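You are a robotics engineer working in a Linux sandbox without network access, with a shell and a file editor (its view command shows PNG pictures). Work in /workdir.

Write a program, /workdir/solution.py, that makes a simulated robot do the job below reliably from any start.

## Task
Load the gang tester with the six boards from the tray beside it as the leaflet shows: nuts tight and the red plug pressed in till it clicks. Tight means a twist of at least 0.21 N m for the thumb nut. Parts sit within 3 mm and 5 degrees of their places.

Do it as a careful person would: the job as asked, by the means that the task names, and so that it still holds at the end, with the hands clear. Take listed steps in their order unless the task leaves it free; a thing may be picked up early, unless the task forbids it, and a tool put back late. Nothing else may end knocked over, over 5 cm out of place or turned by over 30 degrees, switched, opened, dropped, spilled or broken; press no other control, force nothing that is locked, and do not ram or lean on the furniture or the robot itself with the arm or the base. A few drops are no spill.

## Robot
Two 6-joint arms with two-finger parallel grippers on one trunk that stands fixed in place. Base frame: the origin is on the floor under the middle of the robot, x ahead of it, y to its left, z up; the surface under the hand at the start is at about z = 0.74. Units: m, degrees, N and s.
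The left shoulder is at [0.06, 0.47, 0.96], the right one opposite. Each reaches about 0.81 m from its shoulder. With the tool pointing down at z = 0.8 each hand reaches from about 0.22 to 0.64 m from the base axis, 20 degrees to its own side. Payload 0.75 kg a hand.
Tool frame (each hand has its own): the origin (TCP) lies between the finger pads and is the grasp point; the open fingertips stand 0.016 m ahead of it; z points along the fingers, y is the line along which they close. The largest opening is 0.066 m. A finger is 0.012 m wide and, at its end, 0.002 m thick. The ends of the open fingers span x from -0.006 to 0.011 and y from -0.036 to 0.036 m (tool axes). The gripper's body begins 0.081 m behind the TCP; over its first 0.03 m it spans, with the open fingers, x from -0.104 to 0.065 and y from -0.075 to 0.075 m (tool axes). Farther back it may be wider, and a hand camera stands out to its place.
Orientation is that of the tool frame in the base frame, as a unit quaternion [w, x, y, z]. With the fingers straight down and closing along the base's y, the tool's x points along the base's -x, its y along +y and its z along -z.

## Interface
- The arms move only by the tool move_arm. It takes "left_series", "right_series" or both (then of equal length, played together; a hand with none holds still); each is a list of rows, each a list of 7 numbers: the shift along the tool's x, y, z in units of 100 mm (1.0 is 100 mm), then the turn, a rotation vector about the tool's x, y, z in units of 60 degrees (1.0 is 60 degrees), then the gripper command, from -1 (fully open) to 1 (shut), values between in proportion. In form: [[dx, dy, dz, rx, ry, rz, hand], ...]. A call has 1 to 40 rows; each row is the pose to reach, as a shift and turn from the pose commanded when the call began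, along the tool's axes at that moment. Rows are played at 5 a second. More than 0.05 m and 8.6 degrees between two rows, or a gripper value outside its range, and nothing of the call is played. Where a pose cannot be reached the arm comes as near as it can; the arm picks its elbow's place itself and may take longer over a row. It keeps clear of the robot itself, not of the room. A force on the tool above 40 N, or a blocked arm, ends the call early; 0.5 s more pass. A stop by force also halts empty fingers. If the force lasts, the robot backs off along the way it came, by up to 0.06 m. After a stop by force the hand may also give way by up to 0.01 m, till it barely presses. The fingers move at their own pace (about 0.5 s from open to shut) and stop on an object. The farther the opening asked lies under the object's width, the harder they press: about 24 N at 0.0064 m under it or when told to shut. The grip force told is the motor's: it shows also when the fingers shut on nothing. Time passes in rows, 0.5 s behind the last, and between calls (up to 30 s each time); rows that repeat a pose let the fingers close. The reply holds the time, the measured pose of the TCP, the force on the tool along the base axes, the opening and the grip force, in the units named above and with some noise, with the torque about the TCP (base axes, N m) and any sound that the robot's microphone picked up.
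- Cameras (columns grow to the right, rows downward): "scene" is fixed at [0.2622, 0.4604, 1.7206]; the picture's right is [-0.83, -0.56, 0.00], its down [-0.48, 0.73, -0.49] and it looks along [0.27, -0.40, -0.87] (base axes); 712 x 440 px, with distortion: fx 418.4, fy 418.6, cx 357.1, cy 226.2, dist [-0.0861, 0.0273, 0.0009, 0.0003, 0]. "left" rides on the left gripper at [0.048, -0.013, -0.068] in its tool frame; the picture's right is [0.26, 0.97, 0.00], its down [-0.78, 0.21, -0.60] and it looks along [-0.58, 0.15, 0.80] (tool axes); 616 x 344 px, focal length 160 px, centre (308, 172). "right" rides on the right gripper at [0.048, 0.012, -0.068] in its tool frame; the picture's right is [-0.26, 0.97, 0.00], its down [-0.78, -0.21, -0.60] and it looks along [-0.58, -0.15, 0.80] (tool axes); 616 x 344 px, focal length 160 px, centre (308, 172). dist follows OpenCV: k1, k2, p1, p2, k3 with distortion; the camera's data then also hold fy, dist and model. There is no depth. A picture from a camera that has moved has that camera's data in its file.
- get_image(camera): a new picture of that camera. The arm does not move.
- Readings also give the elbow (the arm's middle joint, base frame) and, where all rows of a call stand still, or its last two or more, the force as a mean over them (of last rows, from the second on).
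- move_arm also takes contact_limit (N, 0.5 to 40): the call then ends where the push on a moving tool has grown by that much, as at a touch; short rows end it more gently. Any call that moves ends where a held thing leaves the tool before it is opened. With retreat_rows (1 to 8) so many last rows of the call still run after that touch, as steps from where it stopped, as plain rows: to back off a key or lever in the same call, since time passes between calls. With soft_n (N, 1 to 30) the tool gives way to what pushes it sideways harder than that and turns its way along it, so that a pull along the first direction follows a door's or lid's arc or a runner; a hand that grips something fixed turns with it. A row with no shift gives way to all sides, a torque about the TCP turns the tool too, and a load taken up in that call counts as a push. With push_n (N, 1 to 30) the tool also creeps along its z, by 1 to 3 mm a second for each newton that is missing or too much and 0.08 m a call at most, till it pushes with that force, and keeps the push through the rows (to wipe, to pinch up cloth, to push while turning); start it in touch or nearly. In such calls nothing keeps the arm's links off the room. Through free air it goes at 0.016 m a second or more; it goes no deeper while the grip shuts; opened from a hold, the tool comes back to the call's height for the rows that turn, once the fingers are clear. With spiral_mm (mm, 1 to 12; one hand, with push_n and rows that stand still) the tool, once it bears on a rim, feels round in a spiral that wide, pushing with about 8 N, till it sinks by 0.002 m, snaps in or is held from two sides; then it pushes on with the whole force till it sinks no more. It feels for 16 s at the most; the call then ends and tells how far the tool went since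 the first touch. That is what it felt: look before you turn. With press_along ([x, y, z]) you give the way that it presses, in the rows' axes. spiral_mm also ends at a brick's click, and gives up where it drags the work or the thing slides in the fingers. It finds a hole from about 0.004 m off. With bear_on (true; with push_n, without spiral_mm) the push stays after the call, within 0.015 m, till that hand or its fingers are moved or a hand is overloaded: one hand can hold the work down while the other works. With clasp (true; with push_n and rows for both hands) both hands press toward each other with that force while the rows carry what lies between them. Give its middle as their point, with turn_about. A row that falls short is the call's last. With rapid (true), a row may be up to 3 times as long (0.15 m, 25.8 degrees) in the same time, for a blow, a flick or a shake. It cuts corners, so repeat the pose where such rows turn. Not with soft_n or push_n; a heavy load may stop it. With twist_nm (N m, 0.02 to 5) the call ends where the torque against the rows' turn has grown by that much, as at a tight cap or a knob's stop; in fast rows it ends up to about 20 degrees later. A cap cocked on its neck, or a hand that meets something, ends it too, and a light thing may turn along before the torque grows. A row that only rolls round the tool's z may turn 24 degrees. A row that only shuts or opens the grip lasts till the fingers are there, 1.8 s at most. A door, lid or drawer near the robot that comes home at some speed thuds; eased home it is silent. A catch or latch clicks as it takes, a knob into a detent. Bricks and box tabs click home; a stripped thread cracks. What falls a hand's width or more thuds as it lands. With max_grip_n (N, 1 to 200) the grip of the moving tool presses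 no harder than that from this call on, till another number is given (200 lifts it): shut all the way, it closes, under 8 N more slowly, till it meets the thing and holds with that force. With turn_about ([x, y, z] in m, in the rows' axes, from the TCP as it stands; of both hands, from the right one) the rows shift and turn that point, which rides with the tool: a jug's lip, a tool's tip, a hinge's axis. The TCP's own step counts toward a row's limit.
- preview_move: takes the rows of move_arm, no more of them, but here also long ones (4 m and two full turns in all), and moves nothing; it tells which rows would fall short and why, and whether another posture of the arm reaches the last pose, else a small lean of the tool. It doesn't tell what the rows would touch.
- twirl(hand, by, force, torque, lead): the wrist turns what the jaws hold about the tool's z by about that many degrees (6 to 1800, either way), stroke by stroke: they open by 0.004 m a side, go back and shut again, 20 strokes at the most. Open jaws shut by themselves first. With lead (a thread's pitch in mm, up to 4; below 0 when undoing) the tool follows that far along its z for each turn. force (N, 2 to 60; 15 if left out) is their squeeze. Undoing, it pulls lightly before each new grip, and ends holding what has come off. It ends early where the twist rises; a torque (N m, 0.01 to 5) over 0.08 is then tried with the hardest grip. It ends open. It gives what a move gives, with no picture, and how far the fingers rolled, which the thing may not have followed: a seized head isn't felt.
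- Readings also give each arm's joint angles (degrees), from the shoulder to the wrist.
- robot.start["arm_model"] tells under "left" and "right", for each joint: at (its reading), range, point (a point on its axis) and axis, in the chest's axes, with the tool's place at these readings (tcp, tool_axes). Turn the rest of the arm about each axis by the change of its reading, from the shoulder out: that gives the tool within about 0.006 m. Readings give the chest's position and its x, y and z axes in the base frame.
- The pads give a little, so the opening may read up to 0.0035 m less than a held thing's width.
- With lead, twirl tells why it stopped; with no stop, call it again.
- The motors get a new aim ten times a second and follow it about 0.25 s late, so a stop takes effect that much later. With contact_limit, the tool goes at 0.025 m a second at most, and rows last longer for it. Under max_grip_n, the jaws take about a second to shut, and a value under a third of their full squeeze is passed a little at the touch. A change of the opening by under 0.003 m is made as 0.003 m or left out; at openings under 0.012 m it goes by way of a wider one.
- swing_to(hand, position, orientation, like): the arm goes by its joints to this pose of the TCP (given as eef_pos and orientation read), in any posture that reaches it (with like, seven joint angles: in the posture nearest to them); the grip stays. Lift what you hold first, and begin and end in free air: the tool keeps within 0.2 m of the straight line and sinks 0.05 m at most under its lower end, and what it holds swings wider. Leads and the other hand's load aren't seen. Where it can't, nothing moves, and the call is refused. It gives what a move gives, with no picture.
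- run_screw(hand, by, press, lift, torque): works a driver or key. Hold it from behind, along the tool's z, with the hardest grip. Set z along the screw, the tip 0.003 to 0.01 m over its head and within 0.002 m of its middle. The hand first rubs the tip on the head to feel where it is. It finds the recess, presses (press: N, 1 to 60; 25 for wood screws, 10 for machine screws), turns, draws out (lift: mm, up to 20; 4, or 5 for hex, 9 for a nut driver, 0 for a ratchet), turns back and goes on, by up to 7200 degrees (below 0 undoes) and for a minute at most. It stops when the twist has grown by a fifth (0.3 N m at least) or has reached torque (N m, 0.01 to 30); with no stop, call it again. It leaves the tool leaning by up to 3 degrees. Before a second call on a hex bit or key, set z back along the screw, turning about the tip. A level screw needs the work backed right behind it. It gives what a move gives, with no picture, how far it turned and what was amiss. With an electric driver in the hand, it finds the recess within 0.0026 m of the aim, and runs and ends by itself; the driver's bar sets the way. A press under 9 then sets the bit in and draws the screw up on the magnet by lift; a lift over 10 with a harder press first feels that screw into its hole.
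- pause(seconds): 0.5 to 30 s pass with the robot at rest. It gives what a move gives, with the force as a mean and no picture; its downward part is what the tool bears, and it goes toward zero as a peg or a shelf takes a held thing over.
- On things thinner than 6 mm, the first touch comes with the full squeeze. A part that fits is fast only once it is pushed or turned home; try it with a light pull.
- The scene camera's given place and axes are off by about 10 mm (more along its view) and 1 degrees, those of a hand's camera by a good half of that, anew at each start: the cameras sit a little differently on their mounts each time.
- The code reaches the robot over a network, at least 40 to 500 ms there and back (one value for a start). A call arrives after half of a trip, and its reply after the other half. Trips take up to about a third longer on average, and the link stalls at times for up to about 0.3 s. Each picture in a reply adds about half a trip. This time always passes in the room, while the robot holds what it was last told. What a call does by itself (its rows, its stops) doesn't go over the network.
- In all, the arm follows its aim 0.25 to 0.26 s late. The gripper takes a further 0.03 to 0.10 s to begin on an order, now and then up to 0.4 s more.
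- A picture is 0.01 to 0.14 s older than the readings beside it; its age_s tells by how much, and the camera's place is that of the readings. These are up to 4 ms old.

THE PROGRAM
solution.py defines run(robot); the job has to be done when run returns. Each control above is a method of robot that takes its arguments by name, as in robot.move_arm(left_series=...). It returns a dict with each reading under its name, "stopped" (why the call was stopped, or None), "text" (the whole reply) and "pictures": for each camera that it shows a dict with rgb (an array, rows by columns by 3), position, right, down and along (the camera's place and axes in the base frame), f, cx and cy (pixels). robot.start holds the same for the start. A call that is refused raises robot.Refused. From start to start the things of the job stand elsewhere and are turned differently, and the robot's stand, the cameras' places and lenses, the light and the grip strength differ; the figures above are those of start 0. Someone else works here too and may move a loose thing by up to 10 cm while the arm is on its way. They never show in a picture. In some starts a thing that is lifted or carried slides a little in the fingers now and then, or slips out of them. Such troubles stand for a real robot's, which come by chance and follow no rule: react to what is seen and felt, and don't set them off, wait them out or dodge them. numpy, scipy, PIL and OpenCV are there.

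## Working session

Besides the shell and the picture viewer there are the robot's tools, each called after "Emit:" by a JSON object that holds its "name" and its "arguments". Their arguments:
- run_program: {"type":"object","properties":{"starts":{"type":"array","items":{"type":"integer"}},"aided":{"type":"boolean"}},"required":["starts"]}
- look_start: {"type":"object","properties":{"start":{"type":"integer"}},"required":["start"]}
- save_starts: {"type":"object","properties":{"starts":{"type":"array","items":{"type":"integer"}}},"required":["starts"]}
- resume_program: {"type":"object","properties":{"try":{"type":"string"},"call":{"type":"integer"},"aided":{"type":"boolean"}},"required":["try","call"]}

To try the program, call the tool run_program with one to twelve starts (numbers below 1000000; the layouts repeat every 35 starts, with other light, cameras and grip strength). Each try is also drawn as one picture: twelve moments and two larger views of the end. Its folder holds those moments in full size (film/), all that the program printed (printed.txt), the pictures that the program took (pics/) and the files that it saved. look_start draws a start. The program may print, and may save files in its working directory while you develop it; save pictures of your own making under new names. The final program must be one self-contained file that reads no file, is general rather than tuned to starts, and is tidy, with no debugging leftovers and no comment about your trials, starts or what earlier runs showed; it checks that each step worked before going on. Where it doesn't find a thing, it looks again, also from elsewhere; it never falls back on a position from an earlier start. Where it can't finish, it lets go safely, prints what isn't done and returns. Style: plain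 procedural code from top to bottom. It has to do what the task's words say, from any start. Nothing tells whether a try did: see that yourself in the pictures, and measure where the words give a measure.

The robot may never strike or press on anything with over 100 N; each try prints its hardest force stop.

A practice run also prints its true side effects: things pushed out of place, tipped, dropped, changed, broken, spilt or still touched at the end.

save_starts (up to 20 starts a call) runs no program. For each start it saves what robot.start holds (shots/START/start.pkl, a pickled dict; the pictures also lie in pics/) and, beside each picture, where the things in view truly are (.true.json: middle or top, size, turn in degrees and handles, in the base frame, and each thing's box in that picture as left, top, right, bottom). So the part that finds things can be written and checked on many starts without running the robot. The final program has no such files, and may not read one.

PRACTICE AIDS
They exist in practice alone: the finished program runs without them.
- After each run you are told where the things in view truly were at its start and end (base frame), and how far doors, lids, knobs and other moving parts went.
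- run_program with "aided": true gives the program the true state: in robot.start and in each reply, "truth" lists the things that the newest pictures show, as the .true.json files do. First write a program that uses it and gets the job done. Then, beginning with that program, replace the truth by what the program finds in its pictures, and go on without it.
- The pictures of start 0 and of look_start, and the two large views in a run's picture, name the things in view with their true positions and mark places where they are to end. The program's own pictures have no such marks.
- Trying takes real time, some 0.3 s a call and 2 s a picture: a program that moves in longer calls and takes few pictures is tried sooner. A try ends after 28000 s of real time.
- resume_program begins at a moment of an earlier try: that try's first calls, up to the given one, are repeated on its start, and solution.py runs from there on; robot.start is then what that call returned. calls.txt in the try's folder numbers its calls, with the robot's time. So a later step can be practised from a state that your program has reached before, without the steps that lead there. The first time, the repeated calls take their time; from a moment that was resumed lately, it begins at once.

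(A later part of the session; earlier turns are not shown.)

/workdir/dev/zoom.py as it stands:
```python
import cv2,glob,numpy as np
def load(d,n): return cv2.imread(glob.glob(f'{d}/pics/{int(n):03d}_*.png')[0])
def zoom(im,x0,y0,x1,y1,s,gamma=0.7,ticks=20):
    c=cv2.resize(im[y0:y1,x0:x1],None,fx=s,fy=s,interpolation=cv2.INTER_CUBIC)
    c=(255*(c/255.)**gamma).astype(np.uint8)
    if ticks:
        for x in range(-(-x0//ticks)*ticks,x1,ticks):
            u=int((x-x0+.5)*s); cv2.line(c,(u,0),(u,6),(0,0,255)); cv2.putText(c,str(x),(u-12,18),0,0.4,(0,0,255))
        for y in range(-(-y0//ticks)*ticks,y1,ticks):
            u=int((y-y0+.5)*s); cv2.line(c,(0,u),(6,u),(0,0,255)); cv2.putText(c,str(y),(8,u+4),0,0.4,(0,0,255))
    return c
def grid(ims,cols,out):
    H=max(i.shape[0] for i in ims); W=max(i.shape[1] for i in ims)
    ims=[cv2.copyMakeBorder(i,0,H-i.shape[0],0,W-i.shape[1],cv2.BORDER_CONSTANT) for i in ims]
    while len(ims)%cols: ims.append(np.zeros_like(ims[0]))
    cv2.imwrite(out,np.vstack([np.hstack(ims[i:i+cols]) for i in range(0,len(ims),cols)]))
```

```bash
cd /workdir; cat src/p2.py; cat src/p3.py; cat dev/core.py
```

```text
# ---------------------------------------------------------------- solid models, given in mm

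WHITE, GREY, STEEL, CASE = (230, 228, 222), (180, 178, 172), (170, 170, 170), (185, 180, 170)
PLATE, PAD, PANEL, FOAM, DARK = (42, 40, 50), (66, 65, 82), (105, 105, 108), (52, 51, 64), (45, 45, 45)
TEAL, GREEN, BROWN, GOLD = (110, 165, 170), (165, 180, 120), (128, 72, 45), (205, 165, 70)
BLUE, RED, BLACK = (45, 100, 185), (205, 55, 50), (22, 18, 18)
COLUMN, STUD_TOP = 0.082, 0.101


def hull(points, colour, edges=True):
    return np.array(points, float) / 1000, np.array(colour, float), edges


def box(x0, x1, y0, y1, z0, z1, colour, edges=True):
    return hull(list(product((x0, x1), (y0, y1), (z0, z1))), colour, edges)


def prism(corners, z0, z1, colour, edges=True):
    return hull([(x, y, z) for x, y in corners for z in (z0, z1)], colour, edges)


def circle(x, y, r, n=16):
    return [(x + r * np.cos(a), y + r * np.sin(a)) for a in np.arange(n) * 2 * np.pi / n]


def oval(x, y, r, half):
    return [(x + r * np.cos(a), y + s * (half + r * np.sin(a))) for a in np.linspace(0, np.pi, 7) for s in (-1, 1)]


def spot(corners, z, colour):
    return prism(corners, z - 0.3, z + 0.05, colour)


def moved(solids, T):
    return [(apply(T, p), colour, edges) for p, colour, edges in solids]


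def build(solids, step):
    """A body of convex solids: their planes, and samples along the edges that show in pictures."""
    planes, samples = [], []
    for s, (p, _, edges) in enumerate(solids):
        h = ConvexHull(p)
        n = h.equations[:, :3]
        face = (n @ n.T > 0.9995).argmax(1)
        planes.append(h.equations[np.unique(face)])
        for i, k in product(range(len(n)), range(3)):
            j = h.neighbors[i, k]
            if i < j and face[i] != face[j]:
                a, b = p[np.delete(h.simplices[i], k)]
                count = max(1, round(np.linalg.norm(b - a) / step))
                samples += [(s, edges, *(a + (b - a) * (m + 0.5) / count), *(b - a), *n[i], *n[j]) for m in range(count)]
    samples, most = np.array(samples), max(map(len, planes))
    shown = samples[samples[:, 1] > 0]
    centre = np.array([(p.min(0) + p.max(0)) / 2 for p, _, _ in solids])
    corners = np.vstack([p for p, _, _ in solids])
    return Record(planes=np.array([np.pad(q, ((0, most - len(q)), (0, 0)), 'edge') for q in planes]), centre=centre,
                  radius=np.array([np.linalg.norm(s[0] - c, axis=1).max() for s, c in zip(solids, centre)]),
                  colour=np.array([s[1] for s in solids]), corners=corners, size=np.linalg.norm(corners, axis=1).max(),
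                  skin=np.vstack([corners, samples[::int(0.003 / step) + 1, 2:5]]), solid=shown[:, 0].astype(int),
                  point=shown[:, 2:5], tangent=unit(shown[:, 5:8]), n1=shown[:, 8:11], n2=shown[:, 11:14])


def tester_solids():
    nest = [box(5.9, 23.1, -23.9, 23.9, 46, 55.5, GREY), box(27.2, 104.9, -21.9, 21.9, 46, 51.8, PAD),
            box(23.2, 40.2, 28.7, 33.9, 46, 55.3, WHITE), box(23.2, 40.2, -33.9, -28.7, 46, 55.3, WHITE),
            box(108.8, 114, -33.9, 33.9, 46, 55.3, WHITE), box(90, 114, 28.7, 33.9, 46, 55.3, WHITE),
            box(76.8, 114, -33.9, -11.7, 46, 55.3, WHITE)]
    nest += [prism(circle(14.6, y, 1.8, 6), 55, 62, STEEL, False) for y in (-13, 13)]
    solids = [box(-123.6, 123.6, -128.4, 125.5, 38.3, 46, PLATE), box(-123.6, 123.6, -169.6, -128.4, 38.3, 45.6, PANEL),
              box(-123.6, 123.6, -169.6, 125.5, 0, 38.3, CASE)]
    for y in (COLUMN, 0, -COLUMN):
        solids += moved(nest, frame([0, y, 0])) + moved(nest, frame([0, y, 0], rz(180)))
        solids += moved([prism(circle(0, 0, 3.6, 8), 46, 78, PANEL, False), prism(circle(0, 0, 4.1, 12), 78, 101, STEEL)],
                        frame([0, y, 0]))
    solids += [box(-77, -43, y, y + 2, 45, 55.7, BLACK) for y in (-161, -139)]
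    return solids + [box(x, x + 2, -161, -137, 45, 55.7, BLACK) for x in (-77, -45)]


def board_solids():
    return [prism([(-42, -25), (-39, -28), (10.2, -28), (10.2, 28), (-39, 28), (-42, 25)], 0, 1.6, GREEN),
            prism([(10.2, -11), (39, -11), (42, -8), (42, 25), (39, 28), (10.2, 28)], 0, 1.6, GREEN),
            prism(oval(27.3, 8.3, 12.6, 5.6), 1.6, 6.3, DARK), spot(oval(27.3, 8.3, 8.1, 5.6), 6.3, (170, 180, 150)),
            box(-1.7, 12.2, -27.3, -13.3, 1.6, 6.8, DARK), box(-19.7, -11.7, 8, 16.1, 1.6, 2, DARK),
            box(-29.2, -24.7, -11, -4.9, 1.6, 2, DARK)]


def head_solids():
    solids = [box(-25, -11.6, -21.9, 21.9, 0.3, 18.7, BROWN), box(-11.6, 25, -21.9, 21.9, 3.2, 18.7, BROWN)]
    for s in (-1, 1):
        solids.append(hull([(x, s * y, z) for x in (-7.7, 23.6) for y, z in ((12.7, 18), (16.5, 18), (14.2, 23), (16.5, 23))], BROWN))
        solids.append(spot(circle(-18.4, s * 13, 2.2, 12), 18.7, BLACK))
        solids += [spot(circle(-2.8 + 8.5 * i, s * y, 1.5, 8), 18.7, GOLD) for i in range(4) for y in (3.9, 19.5)]
    return solids


def finger_solids(s):
    def cut(x, z, thickness):
        return [(x, s * 0.1 * (16 - z), z), (x, s * (0.1 * (16 - z) + thickness), z)]
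    return [hull(cut(-0.44, 16, 1.9) + cut(9.44, 16, 1.9) + cut(20.2, -38, 20.4) + cut(-19.7, -38, 20.4), DARK),
            hull(cut(21, -37, 21) + cut(-20, -37, 21) + cut(-26.5, -57, 24) + cut(30.5, -48, 24) + cut(31.5, -60, 24)
                 + cut(-20.5, -85, 24) + cut(19.5, -85, 24), DARK, False)]


TESTER = build(tester_solids(), 0.0025)
TABLE = build([box(-340, 330, -700, 700, -20, 0, TEAL, False)], 1)
LEAFLET = build([hull([(x, y, z) for x, z in ((160, 0), (330, 0), (320, 265)) for y in (-310, 270)], WHITE, False)], 1)
FINGERS = {s: build(finger_solids(s), 0.001) for s in (-1, 1)}
PALM = build([box(-36, 32, -76, 76, -112, -78, DARK), box(-34, 34, -34, 34, -235, -112, DARK),
              hull([(x, y, z) for x, z in ((30, -84), (48, -70), (61, -74), (68, -87), (55, -97)) for y in (-24, 24)], DARK),
              hull([(x, y, z) for x, z in ((-36, -116), (-97, -95), (-112, -126), (-76, -149)) for y in (-25, 25)], DARK)], 0.008)
BODY = dict(
    board=build(board_solids(), 0.0012),
    head=build(head_solids(), 0.0012),
    bar=build([box(-50, 50, -12, 12, 0, 11.8, BLUE), spot(circle(0, 0, 4.6), 11.8, (12, 25, 60))], 0.0012),
    nut=build([prism(circle(0, 0, 14.2, 20), 0, 14.2, DARK), spot(circle(0, 0, 6.1), 14.2, GOLD),
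               spot(circle(0, 0, 3.8), 14.25, BLACK)], 0.0012),
    plug=build([hull([(x * (15.2 - e), y * (10.3 - e), z) for x, y in product((-1, 1), (-1, 1))
                      for z, e in ((13, 0), (32, 0), (34.1, 2.2))], RED), box(-13.2, 13.2, -8.7, 8.7, 0, 13, RED)], 0.0012),
    tray=build([box(-130, 130, y, y + 12, 0, 57, FOAM) for y in (-135, 123)] + [box(x, x + 12, -135, 135, 0, 57, FOAM) for x in (-130, 118)]
               + [box(-118, 118, -123, 123, 0, 20, FOAM, False)], 0.004))


def fingers(T, gap):
    return [(FINGERS[s], T @ frame([0, s * gap / 2, 0])) for s in (-1, 1)]


def depth_in(points, body, T, limit):
    """How near any of the points comes to a body, at most limit; below zero inside it."""
    p = apply(inv(T), points)
    p = p[(p * p).sum(1) < (body.size + limit) ** 2]
    i, s = np.nonzero((p * p).sum(1)[:, None] - 2 * p @ body.centre.T + (body.centre ** 2).sum(1) < (body.radius + limit) ** 2)
    return (np.einsum('nfk,nk->nf', body.planes[s, :, :3], p[i]) + body.planes[s, :, 3]).max(1).min(initial=limit)


def clearance(movers, scene, limit=0.03):
    """The least distance between two lists of placed bodies, at most limit."""
    for (a, A), (b, B) in product(movers, scene):
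        if np.linalg.norm(A[:3, 3] - B[:3, 3]) < a.size + b.size + limit:
            limit = min(depth_in(apply(A, a.skin), b, B, limit), depth_in(apply(B, b.skin), a, A, limit))
            if limit < 0:
                break
    return limit


# ---------------------------------------------------------------- fitting bodies to pictures

def pixel(view, p):
    return view.f * p[..., :2] / np.maximum(p[..., 2:], 1e-3) + view.centre


def rays(view, uv):
    return unit(np.c_[(np.asarray(uv, float) - view.centre) / view.f, np.ones(len(uv))])


def inside(view, uv, margin=2):
    h, w = view.rgb.shape[:2]
    return (uv[..., 0] > margin) & (uv[..., 0] < w - 1 - margin) & (uv[..., 1] > margin) & (uv[..., 1] < h - 1 - margin)


def sample(image, uv):
    flat = uv.reshape(-1, 2).astype(np.float32)
    grid = np.pad(flat, ((0, -len(flat) % 256 + 256), (0, 0))).reshape(-1, 256, 2)
    out = cv2.remap(image, grid, None, cv2.INTER_LINEAR, borderMode=cv2.BORDER_REPLICATE)
    return out.reshape(grid.shape[0] * 256, -1)[:len(flat)].reshape(*uv.shape[:-1], *image.shape[2:])


def cast(view, scene, uv):
    """What each pixel's ray meets first: distance, body, solid and shaded colour."""
    sight = rays(view, uv)
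    middle = unit(sight.sum(0))
    spread = np.arccos(np.clip((sight @ middle).min(initial=1), -1, 1))
    depth, owner, solid = np.full(len(uv), 9.0), np.full(len(uv), -1), np.full(len(uv), -1)
    colour = np.zeros((len(uv), 3))
    for k, (body, T) in enumerate(scene):
        local = inv(T) @ view.pose
        eye = local[:3, 3]
        c = (body.centre - eye) @ local[:3, :3]
        far = np.linalg.norm(c, axis=1)
        near = np.flatnonzero((far < body.radius) | (np.arccos(np.clip(c @ middle / far, -1, 1))
                                                     < spread + np.arcsin(np.minimum(body.radius / far, 1))))
        r, s = np.nonzero(far[near] ** 2 - np.maximum(sight @ c[near].T, 0) ** 2 < body.radius[near] ** 2)
        if not len(r):
            continue
        s, planes = near[s], body.planes
        rate = np.einsum('nfk,nk->nf', planes[s, :, :3], sight[r] @ local[:3, :3].T) + 1e-12
        t = -(planes[..., :3] @ eye + planes[..., 3])[s] / rate
        entering = np.where(rate < 0, t, -9)
        face, first = entering.argmax(1), entering.max(1)
        hit = np.flatnonzero((first > 0) & (first < np.where(rate > 0, t, 9).min(1)) & (first < depth[r]))
        hit = hit[np.argsort(-first[hit])]
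        r, s = r[hit], s[hit]
        depth[r], owner[r], solid[r] = first[hit], k, s
        colour[r] = body.colour[s] * (0.72 + 0.28 * planes[s, face[hit], :3] @ T[2, :3])[:, None]
    return depth, owner, solid, colour


def outline(view, body, T, others, backdrop=None, most=1000):
    """The visible edge samples of a body, each with the step in colour that is expected across it."""
    to_camera = inv(view.pose) @ T
    sight = inv(to_camera)[:3, 3] - body.point
    front1, front2 = (body.n1 * sight).sum(1) > 0, (body.n2 * sight).sum(1) > 0
    sharp = (body.n1 * body.n2).sum(1) < 0.8
    p = apply(to_camera, body.point)
    uv = pixel(view, p)
    keep = np.flatnonzero(((front1 != front2) | (front1 & sharp)) & (p[:, 2] > 0.015) & inside(view, uv))
    keep = keep[np.linspace(0, len(keep) - 1, min(len(keep), 2 * most)).astype(int)]
    p, uv = p[keep], uv[keep]
    normal = unit(pixel(view, p + 1e-4 * body.tangent[keep] @ to_camera[:3, :3].T) - uv) @ [[0, 1], [-1, 0]]
    found = cast(view, [(body, T)] + others, np.vstack([uv + k * normal for k in (-0.6, 0.6, -1.6, 1.6)]))
    depth, owner, solid, colour = (np.stack(np.split(a, 4)) for a in found)
    distance = np.linalg.norm(p, axis=1)
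    own = (owner == 0) & (solid == body.solid[keep])
    hidden = (depth < distance - 0.008) & ~own
    if backdrop is not None:
        colour[owner < 0], owner[owner < 0] = backdrop, 0
    step = colour[3] - colour[2]
    good = ((own & (depth > distance - 0.006))[:2].any(0) & ~hidden.any(0) & (owner >= 0).all(0)
            & (np.linalg.norm(step, axis=1) > 30) & ((step * (colour[1] - colour[0])).sum(1) > 0.3 * (step * step).sum(1)))
    return Record(point=body.point[keep[good]], uv=uv[good], normal=normal[good], step=step[good])


def measure(view, edges, span):
    """Where each edge sample truly lies along its normal, and how clearly it shows."""
    k = np.arange(-span - 2, span + 3)
    line = edges.uv[:, None] + k[:, None] * edges.normal[:, None]
    side = (edges.normal @ [[0, 1], [-1, 0]])[:, None]
    profile = np.einsum('nkc,nc->nk', sum(sample(view.rgb, line + a * side) for a in (-1, 0, 1)) / 3, unit(edges.step))
    g = (profile[:, 2:] - profile[:, :-2]) / np.linalg.norm(edges.step, axis=1)[:, None]
    peak = (g[:, 1:-1] >= g[:, 2:]) & (g[:, 1:-1] > g[:, :-2])
    merit = np.clip(g[:, 1:-1], 0, 0.7) * peak * np.exp(-0.5 * (k[2:-2] / (span + 0.5)) ** 2)
    i, n = merit.argmax(1) + 1, np.arange(len(g))
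    a, b, c = g[n, i - 1], g[n, i], g[n, i + 1]
    shift = k[i + 1] + np.clip((c - a) / np.maximum(4 * b - 2 * a - 2 * c, 1e-6), -0.5, 0.5)
    return edges.uv + shift[:, None] * edges.normal, np.clip((merit.max(1) - 0.1) / 0.3, 0, 1)


def fit(view, body, T, others, sigma, spans=(5, 3, 2), prior=None, backdrop=None):
    """Slide a body, held to a prior pose by sigma, till its edges lie on those of the picture.

    Gives the pose, the share of its edge samples that were found, their count, and the information in them.
    """
    prior, stiff = T if prior is None else prior, 1 / np.square(sigma)
    for span in spans:
        edges = outline(view, body, T, others, backdrop)
        if len(edges.uv) < 12:
            return Record(pose=T, share=0.0, count=0, info=np.zeros((6, 6)))
        target, clear = measure(view, edges, span)
        for scale in span * np.array([1, 0.6, 0.4, 0.3]):
            to_camera = inv(view.pose) @ T
            p = apply(to_camera, edges.point)
            miss = ((pixel(view, p) - target) * edges.normal).sum(1)
            pull = np.c_[edges.normal, -(edges.normal * p[:, :2]).sum(1) / p[:, 2]] * view.f / p[:, 2:] @ to_camera[:3, :3]
            J = np.c_[pull, np.radians(np.cross(edges.point, pull))]
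            weight = clear / (1 + (miss / scale) ** 2) ** 2
            info = J.T @ (J * weight[:, None])
            T = T @ nudge(-np.linalg.solve(info + np.diag(stiff), J.T @ (weight * miss) + stiff * between(prior, T)))
    return Record(pose=T, share=np.mean((clear > 0.2) & (np.abs(miss) < 1)), count=len(miss), info=info)


def search(view, body, T, others, poses, blur=1.5, backdrop=None):
    """How well the body's edges, as they show at T, agree with the picture at each of many poses near it."""
    edges = outline(view, body, T, others, backdrop, most=300)
    if len(edges.uv) < 12:
        return np.zeros(len(poses))
    if blur not in view.slopes:
        soft = cv2.GaussianBlur(view.rgb, (0, 0), blur)
        view.slopes[blur] = [cv2.Sobel(soft, -1, dx, 1 - dx, scale=blur * 0.3) for dx in (1, 0)]
    want = edges.step / (edges.step ** 2).sum(1)[:, None]
    merits = []
    for some in np.array_split(np.asarray(poses), len(poses) // 300 + 1):
        uv = pixel(view, apply(inv(view.pose) @ some, edges.point))
        g = sum((sample(slope, uv) * want).sum(2) * n for slope, n in zip(view.slopes[blur], edges.normal.T))
        merits.append((np.clip(g, -0.2, 0.6) * inside(view, uv)).mean(1))
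    return np.concatenate(merits)
import sys,pickle,json,glob,os,time
sys.path.insert(0,'/workdir/dev')
from zoom import *
for _f in sorted(glob.glob('/workdir/src/p*.py')): exec(compile(open(_f).read(),_f,'exec'))
np.set_printoptions(linewidth=200,suppress=True,precision=2)
def draw(view,items,s=2,crop=None,gamma=.7):
    im=cv2.resize(np.clip(view.rgb,0,255).astype(np.uint8)[...,::-1],None,fx=s,fy=s,interpolation=cv2.INTER_CUBIC); im=(255*(im/255.)**gamma).astype(np.uint8)
    for uv,c in items:
        for u in uv: cv2.circle(im,tuple(np.round((u+.5)*s*8-4).astype(int).tolist()),7,c,-1,cv2.LINE_AA,3)
    if crop: im=im[int(crop[1]*s):int(crop[3]*s),int(crop[0]*s):int(crop[2]*s)]
    return im
def picpose(p): return frame(p['position'],Rotation.from_matrix(np.array([p['right'],p['down'],p['along']]).T).as_matrix())
def read_pose(r,h): return frame(r[h+'_eef_pos'],Rotation.from_quat(np.roll(r[h+'_orientation'],-1)).as_matrix())
def mkview(rgb,pose): return Record(rgb=rgb.astype(np.float32),pose=pose,f=159.5,centre=np.array([307.5,171.5]),slopes={})
SIDE={'left':-1,'right':1}
```

```bash
cd /workdir; cat dev/ex_base.py; cat dev/ex5.py; cat dev/t12.py; cat dev/t16.py; cat dev/t7.py; cat dev/zoom.py
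```

```text
import pickle,time
LOG=[]; CMD={}; G={'left':-1,'right':-1}
def swing(robot,h,T):
    q=Rot.from_matrix(T[:3,:3]).as_quat(); j=ik(h,T)
    r=robot.swing_to(hand=h,position=[float(x) for x in T[:3,3]],orientation=[float(x) for x in q[[3,0,1,2]]],like=[float(x) for x in np.insert(j,2,0)])
    CMD[h]=T; LOG.append(dict(kind='move',h=h,cmd=T,r=r)); rep(h,r); return r
def rep(h,r):
    print(h,np.round(CMD[h][:3,3],3),'dq',np.round(read_q(r,h)-ik(h,CMD[h]),2),'dp',np.round((read_pose(r,h)-CMD[h])[:3,3]*1e3,1),r[h+'_ft_force'],r[h+'_finger_gap'],r['stopped'],r['t'])
def goq(robot,h,T,grip=None,hold=2,**kw):
    if grip is not None: G[h]=grip
    q0,q1=ik(h,CMD[h]),ik(h,T); n=int(max(np.abs(q1-q0).max()/4,1))+1
    Ts=[fk(h,q0+(q1-q0)*k/n) for k in list(range(1,n+1))+[n]*hold]
    while Ts:
        rows=[]
        for X in Ts[:40]:
            D=inv(CMD[h])@X; rows.append([float(x) for x in (*D[:3,3]/0.1,*rotvec(D[:3,:3])/60,G[h])])
        r=robot.move_arm(**{h+'_series':rows},**kw); CMD[h]=Ts[:40][-1]; Ts=Ts[40:]
    LOG.append(dict(kind='move',h=h,cmd=T,r=r)); rep(h,r); return r
def snap(robot,c):
    r=robot.get_image(camera=c); LOG.append(dict(kind='pic',h=c,r=r,last=[l for l in LOG if l['kind']=='move'][-1]['r'])); return r
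def run(robot):
    t0=time.time()
    swing(robot,'left',tool([0.35,0.4,1.0])); swing(robot,'right',tool([0.33,-0.4,1.0])); snap(robot,'scene')
    rng=np.random.default_rng(5)
    for h,poses in (('right',[([0.42,-0.2,1.0],20,25,170),([0.50,-0.40,0.96],10,25,170),([0.45,-0.37,0.85],15,10,160),([0.66,-0.33,0.85],0,30,180),([0.60,-0.113,0.90],0,25,180),([0.60,-0.03,0.91],0,45,180),([0.51,-0.03,0.90],0,14,180),([0.50,-0.113,0.89],0,0,180),([0.33,0,0.84],0,20,180),([0.33,0,0.84],0,0,0),([0.56,-0.03,0.90],41,26,0),([0.60,-0.03,0.91],0,46,0),([0.5,-0.18,0.87],0,0,0),([0.33,-0.4,1.0],0,0,0)]),
                    ('left',[([0.42,0.15,1.0],-20,25,-170),([0.48,0.30,0.98],-20,25,-170),([0.57,0.29,0.88],0,30,180),([0.60,0.053,0.91],0,37,180),([0.51,-0.03,0.90],0,32,180),([0.50,0.053,0.89],0,3,180),([0.33,0,0.84],0,20,180),([0.33,0,0.84],0,0,0),([0.45,0.28,0.88],0,-25,0),([0.56,0.053,0.90],-40,18,0),([0.35,0.4,1.0],0,0,0)])):
        for p,yaw,tilt,roll in poses:
            T=tool(p,yaw,tilt,roll)
            if reach(h,T)>.6035 or abs(ik(h,T)[5])>173: continue
            goq(robot,h,T,-1); snap(robot,h)
            q=ik(h,T); d=rng.choice([-1,1],6)*np.array([1.5,1.5,2,2.5,2.5,2.5]); d[1]=-abs(d[1])-1
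            for s in (1,0):
                goq(robot,h,fk(h,q+s*d),hold=1)
    for l in LOG: l['r'].pop('truth',None); l.get('last',{}).pop('truth',None)
    pickle.dump(LOG,open('log.pkl','wb'))
    print('.\n'*60,time.time()-t0,t0)
exec(open('/workdir/dev/lib.py').read())
from scipy.optimize import least_squares
np.set_printoptions(linewidth=200,suppress=True,precision=3)
import kin
rows=[]; Q=[]
for n in (2,6,9,15):
    L=[l for l in pickle.load(open(f'runs/009_start{n}/log.pkl','rb')) if l['kind']=='move']
    prev={}
    for l in L:
        h=l['h']; c=ik(h,l['cmd']); q=read_q(l['r'],h); Q.append((h,q,read_pose(l['r'],h)))
        if h in prev: rows.append((n,h,c,q,c-prev[h]))
        prev[h]=c
def f(x):
    global UP,FORE,HAND,BEND
    UP,FORE,HAND,BEND=x[:4]
    return np.concatenate([np.r_[((fk(h,q)-T)[:3,3]+x[4:7]*[1,SIDE[h],1])*1e3,rotvec(fk(h,q)[:3,:3]@T[:3,:3].T)*5] for h,q,T in Q])
s=least_squares(f,[UP,FORE,HAND,BEND,0,0,0]); print(s.x.tolist(),s.fun.reshape(-1,6).std(0)); f(np.array([0.30594,0.3,0.1997,11.31,0,0,0]))
def levers(h,q):
    s=SIDE[h]; A=rz(s*q[0]); B=A@ry(q[1]+q[2]); C=B@rz(s*q[3]); R=C@ry(q[4])@rz(s*q[5])
    return np.array([np.sin(np.radians(q[1]+BEND)),np.sin(np.radians(q[1]+q[2])),R[:,2]@A[:,0],-np.cross(R[:,2],s*B[:,2])[2]*-1,np.cross(C[:,1],R[:,2])[2]*-1])
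for j in range(6):
    X=[];Y=[];N=[];D=[]
    for n,h,c,q,d in rows:
        if abs(d[j])<1.4: continue
        lv=levers(h,c); sg=np.sign(d[j])
        fe={0:[1,sg],1:[1,lv[0],lv[1],lv[2],sg,sg*(lv[0]*.6+lv[1]*.4)],2:[1,lv[1],lv[2],sg,sg*lv[2]],3:[1,lv[3],sg],4:[1,lv[4],sg],5:[1,sg]}[j]
        X.append(fe); Y.append(q[j]-c[j]); N.append((n,h)); D.append(d[j])
    X,Y,D=np.array(X,float),np.array(Y),np.array(D); w=np.linalg.lstsq(X,Y,rcond=None)[0]; r=Y-X@w
    print('j',j+1,w,'rms',r.std().round(2),'small',r[abs(D)<4].std().round(2),'lag small/large',(r*np.sign(D))[abs(D)<4].mean().round(2),(r*np.sign(D))[abs(D)>=4].mean().round(2))
    print('   per start lag',{k:float(np.mean((r*np.sign(D))[[m==k for m in N]]).round(2)) for k in sorted(set(N))})
def lag(h,c,sg):
    lv=levers(h,c)
    return np.array([-.05*sg[0],-.3+.891*lv[0]+.963*lv[1]+.118*lv[2]-sg[1]*(.288+.68*(lv[0]*.6+lv[1]*.4)),.159+.254*lv[1]+.046*lv[2]-.33*sg[2],.374*lv[3]-.13*sg[3],.206*lv[4]-.155*sg[4],-.146*sg[5]])
E_=[];JR=[]
for n,h,c,q,d in rows:
    if abs(d).min()<1.4: continue
    p=c+lag(h,c,np.sign(d)); A,B=fk(h,p),fk(h,q); R=rz(SIDE[h]*c[0])
    E_.append(np.r_[R.T@(B-A)[:3,3]*1e3,R.T@rotvec(B[:3,:3]@A[:3,:3].T)]); JR.append(q-p)
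E_=np.array(E_); print(len(E_),E_.mean(0),E_.std(0)); print(np.corrcoef(np.array(JR).T))
print(E_[np.array([r[0] for r in rows if abs(r[4]).min()>=1.4])==2][:30].round(1))
exec(open('/workdir/dev/core.py').read())
OPEN=build(sum([moved(finger_solids(s),frame([0,s*.033,0])) for s in(-1,1)],[]),.001)
ims=[];OUT={}
for n in(2,6,9,15):
    L=[l for l in pickle.load(open(f'runs/009_start{n}/log.pkl','rb')) if l['kind']=='pic']
    for h in SIDE:
        ls=[l for l in L if l['h']==h]; ps=[l['r']['pictures'][h] for l in ls]
        mount=inv(read_pose(ls[0]['last'],h))@picpose(ps[0])
        for p in ps:
            r=p['rgb'].astype(float); m=(r[...,1]>1.2*r[...,0])&(r[...,2]>1.2*r[...,0])&(abs(r[...,2]/(r[...,1]+1)-1.03)<.2)&(r[...,1]>60)
            print(np.median(r[m],0).astype(int) if m.sum()>2000 else None,end='')
        print()
        res=[]
        for k in(0,1,2,3):
            v=mkview(ps[k]['rgb'],mount); t0=time.time(); T=np.eye(4)
            for step,blur in((.004,3),(.0015,1.5)):
                G=np.array([frame(np.array(d)*step)@T for d in product(range(-4,5),repeat=3)])
                T=G[search(v,OPEN,T,[],G,blur,(150,170,170)).argmax()]
            f=fit(v,OPEN,T,[],[.01]*3+[.15]*3,(4,3,2,2),np.eye(4),(150,170,170))
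            print('  ',n,h,k,between(np.eye(4),f.pose)*[1e3,1e3,1e3,1,1,1],round(f.share,2),f.count,round(time.time()-t0,2)); res.append(f)
            if k==0: ims.append(draw(v,[(outline(v,OPEN,f.pose,[],(150,170,170)).uv,(0,0,255))],1))
        OUT[n,h]=(mount,inv(max(res,key=lambda f:f.share).pose)@mount)
pickle.dump(OUT,open('dev/eyes.pkl','wb'))
grid(ims,2,'v/a.png')
exec(open('/workdir/dev/lib.py').read()); exec(open('dev/par2.py').read())
from scipy.optimize import least_squares
P,views,objs,FO=pickle.load(open('dev/t5.pkl','rb'))
HE={h:frame([.0045,0,0])@T for h,T in pickle.load(open('dev/fing.pkl','rb'))[1].items()}
np.set_printoptions(linewidth=200,suppress=True,precision=2)
bad='004/043 004/047 004/052 005/075 005/084 005/089 005/023'.split()
def torques(h,q):
    s=SIDE[h]; A=rz(s*q[0]); B=A@ry(q[1]+q[2]); C=B@rz(s*q[3]); R=C@ry(q[4])@rz(s*q[5])
    e=UP*(A@ry(q[1]+BEND))[:,2]; w=e+FORE*B[:,2]
    ms=[(0.8,e*.7,1),(0.75,e+.6*FORE*B[:,2],2),(0.75,w+.08*R[:,2],5)]
    ax=[(A[:,1],0*e,1),(A[:,1],e,2),(s*B[:,2],e,3),(C[:,1],w,4)]
    return np.array([sum(np.cross(p-o,[0,0,-9.81*m])@a for m,p,k in ms if k>=j) for a,o,j in ax])
for h in SIDE:
  vs=[v for v in views if v['h']==h and v['name'][:7] not in bad]
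  for name,use in(('off',[0]),('off+g',[0,1]),('off+base',[0,2]),('off+g+base',[0,1,2]),('off+g+he',[0,1,3]),('off+gain+he',[0,4,3]),('off+g+gain+he',[0,1,4,3]),('all',[0,1,2,3,4])):
    sig=np.r_[[2]*6,[.5]*4,[3]*3,[1]*3,[2]*3,[.5]*3,[.02]*6]; grp=np.r_[[0]*6,[1]*4,[2]*6,[3]*6,[4]*6]; sig=sig*np.isin(grp,use)
    def f(y,show=False):
        x=y*sig; r=[]
        for v in vs:
            q=ik(h,v['Tt']); qq=q+x[:6]+np.r_[0,x[6:10]*torques(h,q),0]+x[22:28]*(q-[30,30,80,0,50,60])
            S=frame(shoulder(h)); T=S@nudge(np.r_[x[10:13]/1e3,x[13:16]])@inv(S)@fk(h,qq)@HE[h]@nudge(np.r_[x[16:19]/1e3,x[19:22]])
            Tt=T@inv(HE[h]); To=v['view']['pose']@inv(HE[h])
            r.append(np.r_[(To-Tt)[:3,3]*1e3,rotvec(To[:3,:3]@Tt[:3,:3].T)])
        if show: return np.array(r)
        return np.r_[(np.array(r)/[.7,.7,.7,.2,.2,.2]).ravel(),y]
    s=least_squares(f,np.zeros(28)); r=f(s.x,True); print(h,name,'rms',r.std(0),'x',(s.x*sig)[sig>0])
import cv2,glob,numpy as np
def load(d,n): return cv2.imread(glob.glob(f'{d}/pics/{int(n):03d}_*.png')[0])
def zoom(im,x0,y0,x1,y1,s,gamma=0.7,ticks=20):
    c=cv2.resize(im[y0:y1,x0:x1],None,fx=s,fy=s,interpolation=cv2.INTER_CUBIC)
    c=(255*(c/255.)**gamma).astype(np.uint8)
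    if ticks:
        for x in range(-(-x0//ticks)*ticks,x1,ticks):
            u=int((x-x0+.5)*s); cv2.line(c,(u,0),(u,6),(0,0,255)); cv2.putText(c,str(x),(u-12,18),0,0.4,(0,0,255))
        for y in range(-(-y0//ticks)*ticks,y1,ticks):
            u=int((y-y0+.5)*s); cv2.line(c,(0,u),(6,u),(0,0,255)); cv2.putText(c,str(y),(8,u+4),0,0.4,(0,0,255))
    return c
def grid(ims,cols,out):
    H=max(i.shape[0] for i in ims); W=max(i.shape[1] for i in ims)
    ims=[cv2.copyMakeBorder(i,0,H-i.shape[0],0,W-i.shape[1],cv2.BORDER_CONSTANT) for i in ims]
    while len(ims)%cols: ims.append(np.zeros_like(ims[0]))
    cv2.imwrite(out,np.vstack([np.hstack(ims[i:i+cols]) for i in range(0,len(ims),cols)]))
```

View /workdir/start0/pics/000_scene.png

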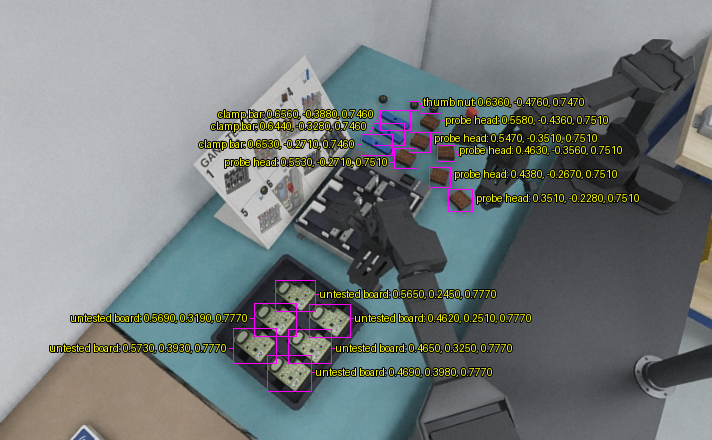

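```bash
cd /workdir; ls runs/009_start2 runs/009_start2/pics | head -80; ls v | head -50; python -c "
exec(open('dev/core.py').read())
L=[l for l in pickle.load(open('runs/009_start2/log.pkl','rb')) if l['kind']=='pic' and l['h']!='scene']
ims=[l['r']['pictures'][l['h']]['rgb'][...,::-1].copy() for l in L]
print(len(ims))
ims=[(255*(i/255.)**.75).astype(np.uint8) for i in ims]
grid([ims[i] for i in (0,1,2,4,5,6,14,15,16)],3,'v/a.png')
"
```

```text
runs/009_start2:
calls.txt
film
film.png
log.pkl
pics
printed.txt
solution.py

runs/009_start2/pics:
000_left.json
000_left.png
000_right.json
000_right.png
000_scene.json
000_scene.png
003_scene.json
003_scene.png
007_right.json
007_right.png
015_right.json
015_right.png
020_right.json
020_right.png
028_right.json
028_right.png
033_right.json
033_right.png
037_right.json
037_right.png
043_right.json
043_right.png
048_right.json
048_right.png
054_right.json
054_right.png
059_right.json
059_right.png
064_right.json
064_right.png
069_right.json
069_right.png
074_right.json
074_right.png
080_left.json
080_left.png
084_left.json
084_left.png
089_left.json
089_left.png
094_left.json
094_left.png
100_left.json
100_left.png
104_left.json
104_left.png
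109_left.json
109_left.png
a.png
b.png
c.png
mask_left.png
mask_right.png
20
```

View /workdir/v/a.png

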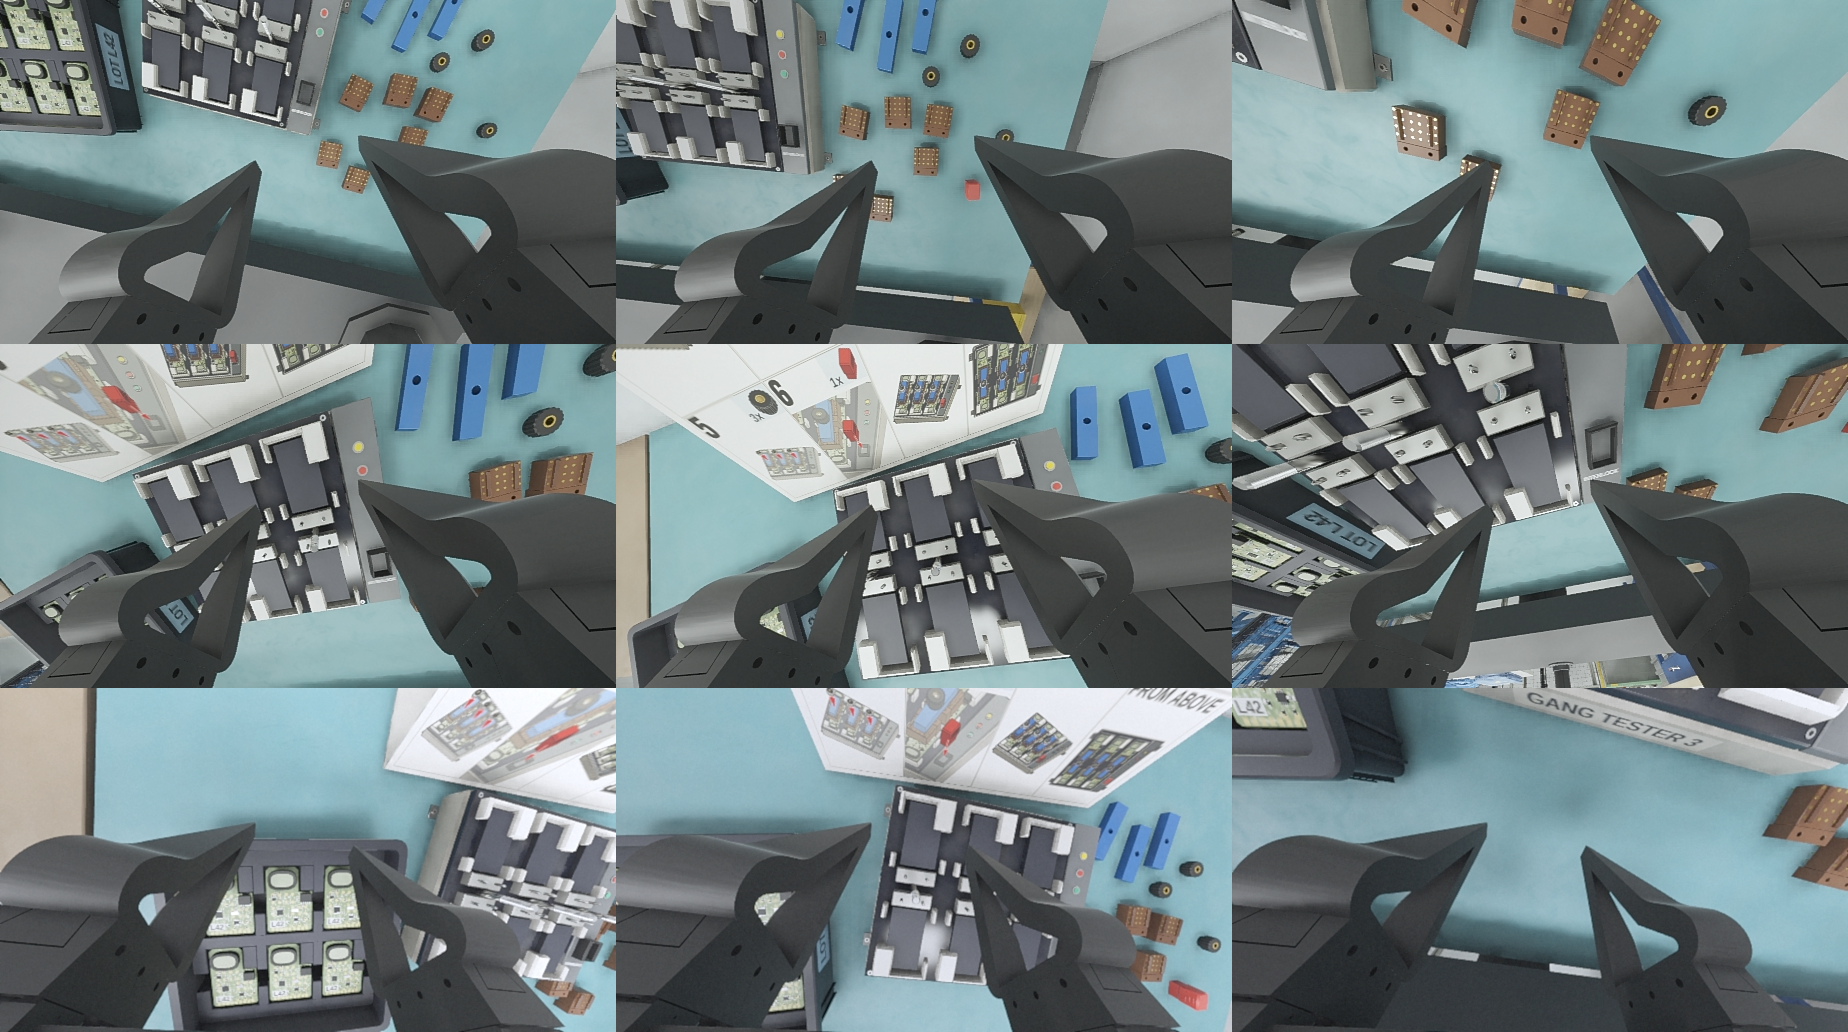

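```bash
cd /workdir; python -c "
exec(open('dev/core.py').read())
for n in range(0,25,3):
    s=pickle.load(open(f'shots/{n}/start.pkl','rb'))
    print(n,[(c,p['f'],p['cx'],p['cy'],p['rgb'].shape[:2],p.get('fy'),p.get('dist')) for c,p in s['pictures'].items()],s['chest position'],np.round(s['pictures']['scene']['position'],2))
print(s['pictures']['scene'].keys(),s.keys())
"; cat dev/t10.py; cat dev/geo.py | head -60
```

```text
0 [('scene', 418.4, 357.1, 226.2, (440, 712), 418.6, array([-0.09,  0.03,  0.  ,  0.  ,  0.  ])), ('right', 159.5, 308.0, 172.0, (344, 616), None, None), ('left', 159.5, 308.0, 172.0, (344, 616), None, None)] [0.0001, -0.0001, 0.9601] [0.26 0.46 1.72]
3 [('scene', 530.6, 357.1, 226.2, (440, 712), 530.8, array([-0.09,  0.03,  0.  ,  0.  ,  0.  ])), ('right', 159.5, 308.0, 172.0, (344, 616), None, None), ('left', 159.5, 308.0, 172.0, (344, 616), None, None)] [0.0003, -0.0, 0.9599] [ 0.05 -0.77  1.98]
6 [('scene', 463.6, 357.1, 226.2, (440, 712), 463.8, array([-0.09,  0.03,  0.  ,  0.  ,  0.  ])), ('right', 159.5, 308.0, 172.0, (344, 616), None, None), ('left', 159.5, 308.0, 172.0, (344, 616), None, None)] [-0.0001, -0.0001, 0.96] [0.26 0.74 1.4 ]
9 [('scene', 553.3, 357.1, 226.2, (440, 712), 553.5, array([-0.09,  0.03,  0.  ,  0.  ,  0.  ])), ('right', 159.5, 308.0, 172.0, (344, 616), None, None), ('left', 159.5, 308.0, 172.0, (344, 616), None, None)] [0.0, 0.0, 0.96] [-0.02  0.67  1.96]
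12 [('scene', 553.3, 357.1, 226.2, (440, 712), 553.5, array([-0.09,  0.03,  0.  ,  0.  ,  0.  ])), ('right', 159.5, 308.0, 172.0, (344, 616), None, None), ('left', 159.5, 308.0, 172.0, (344, 616), None, None)] [0.0001, 0.0, 0.9601] [-0.06  0.8   1.78]
15 [('scene', 450.7, 357.1, 226.2, (440, 712), 450.9, array([-0.09,  0.03,  0.  ,  0.  ,  0.  ])), ('right', 159.5, 308.0, 172.0, (344, 616), None, None), ('left', 159.5, 308.0, 172.0, (344, 616), None, None)] [0.0, -0.0001, 0.9599] [ 0.14 -0.64  1.77]
18 [('scene', 415.5, 357.1, 226.2, (440, 712), 415.7, array([-0.09,  0.03,  0.  ,  0.  ,  0.  ])), ('right', 159.5, 308.0, 172.0, (344, 616), None, None), ('left', 159.5, 308.0, 172.0, (344, 616), None, None)] [0.0, -0.0001, 0.96] [ 0.27 -0.87  1.4 ]
21 [('scene', 553.3, 357.1, 226.2, (440, 712), 553.5, array([-0.09,  0.03,  0.  ,  0.  ,  0.  ])), ('right', 159.5, 308.0, 172.0, (344, 616), None, None), ('left', 159.5, 308.0, 172.0, (344, 616), None, None)] [-0.0, -0.0002, 0.9601] [-0.32 -0.86  2.24]
24 [('scene', 553.3, 357.1, 226.2, (440, 712), 553.5, array([-0.09,  0.03,  0.  ,  0.  ,  0.  ])), ('right', 159.5, 308.0, 172.0, (344, 616), None, None), ('left', 159.5, 308.0, 172.0, (344, 616), None, None)] [0.0001, 0.0002, 0.96] [-0.05  0.58  2.03]
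dict_keys(['position', 'right', 'down', 'along', 'f', 'cx', 'cy', 'fy', 'dist', 'model', 'age_s', 'rgb']) dict_keys(['stopped', 'text', 't', 'left_eef_pos', 'left_orientation', 'left_ft_force', 'left_torque', 'left_finger_gap', 'left_grasp_force', 'left_joint angles', 'left_elbow', 'right_eef_pos', 'right_orientation', 'right_ft_force', 'right_torque', 'right_finger_gap', 'right_grasp_force', 'right_joint angles', 'right_elbow', 'chest position', 'chest axes', 'pictures', 'arm_model'])
exec(open('/workdir/dev/lib.py').read()); exec(open('dev/par2.py').read())
from scipy.optimize import least_squares
P,views,objs,FO=pickle.load(open('dev/t5.pkl','rb'))
B=build(make(P,'tester'),.004)
np.set_printoptions(linewidth=200,suppress=True,precision=3)
for n in range(25):
    p=pickle.load(open(f'shots/{n}/start.pkl','rb'))['pictures']['scene']
    K=np.array([[p['f'],0,p['cx']],[0,p['fy'],p['cy']],[0,0,1]]); K2=K.copy(); K2[1,1]=p['f']
    view=dict(rgb=cv2.undistort(p['rgb'],K,np.array(p['dist']),None,K2).astype(np.float32),pose=picpose(p),f=p['f'],centre=np.array([p['cx'],p['cy']]))
    th=json.load(open(f'shots/{n}/pics/000_scene.true.json'))['things']
    def f(x):
        C=view['pose']@nudge(x); r=[]
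        for t in [t for t in th if 'box' in t]:
            c=apply(frame(t['centre'],rz(t['yaw'])),np.array([(a,b,d) for a in(-.5,.5) for b in(-.5,.5) for d in(-.5,.5)])*t['size'])
            uv=cv2.projectPoints(apply(inv(C),c),np.zeros(3),np.zeros(3),K,np.array(p['dist']))[0][:,0]
            r+=list((uv.min(0)+uv.max(0))/2-(np.array(t['box'][:2])+t['box'][2:])/2)
        return np.r_[r,x/[.01,.01,.02,1,1,1]]
    s=least_squares(f,np.zeros(6),x_scale=[.01]*3+[1]*3,loss='soft_l1'); view['pose']=view['pose']@nudge(s.x)
    T=frame([.56,-.025,.74])
    G=np.array([frame([.56+a,-.025+b,.74],rz(c)) for a in np.arange(-.08,.081,.004) for b in np.arange(-.08,.081,.004) for c in np.arange(-12,12.1,3)])
    m=search(view,B,T,[(TAB,T)],G,1.2); T=G[m.argmax()]
    T,sh,c=fit(view,B,T,[(TAB,T)],[.02,.02,1e-5,1e-3,1e-3,5],(3,2,2))
    print(n,len(th),s.fun[:-6].std().round(2),T[:3,3],rotvec(T[:3,:3])[2].round(1),round(sh,2),m.max().round(2))
import numpy as np, cv2, pickle, json
from scipy.spatial.transform import Rotation as Rot
def cam_R(p): return np.array([p['right'],p['down'],p['along']],float).T
def Kd(p):
    K=np.array([[p['f'],0,p['cx']],[0,p.get('fy',p['f']),p['cy']],[0,0,1.]])
    return K,np.array(p.get('dist',np.zeros(5)),float)
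def project(p,X):
    X=np.atleast_2d(X).astype(float); K,d=Kd(p)
    Y=(X-np.array(p['position']))@cam_R(p)
    return cv2.projectPoints(Y,np.zeros(3),np.zeros(3),K,d)[0][:,0]
def back(p,uv,z):
    K,d=Kd(p); uv=np.atleast_2d(uv).astype(float)
    n=cv2.undistortPoints(uv[:,None],K,d)[:,0]
    r=np.c_[n,np.ones(len(n))]@cam_R(p).T
    o=np.array(p['position'])
    return o+r*((z-o[2])/r[:,2])[:,None]
def ortho(p,rgb,z,x0,x1,y0,y1,res):
    xs=np.arange(x1,x0,-res); ys=np.arange(y1,y0,-res)
    X,Y=np.meshgrid(xs,ys,indexing='ij')
    uv=project(p,np.c_[X.ravel(),Y.ravel(),np.full(X.size,z)]).reshape(*X.shape,2).astype(np.float32)
    return cv2.remap(rgb,uv[...,0],uv[...,1],cv2.INTER_CUBIC)
```

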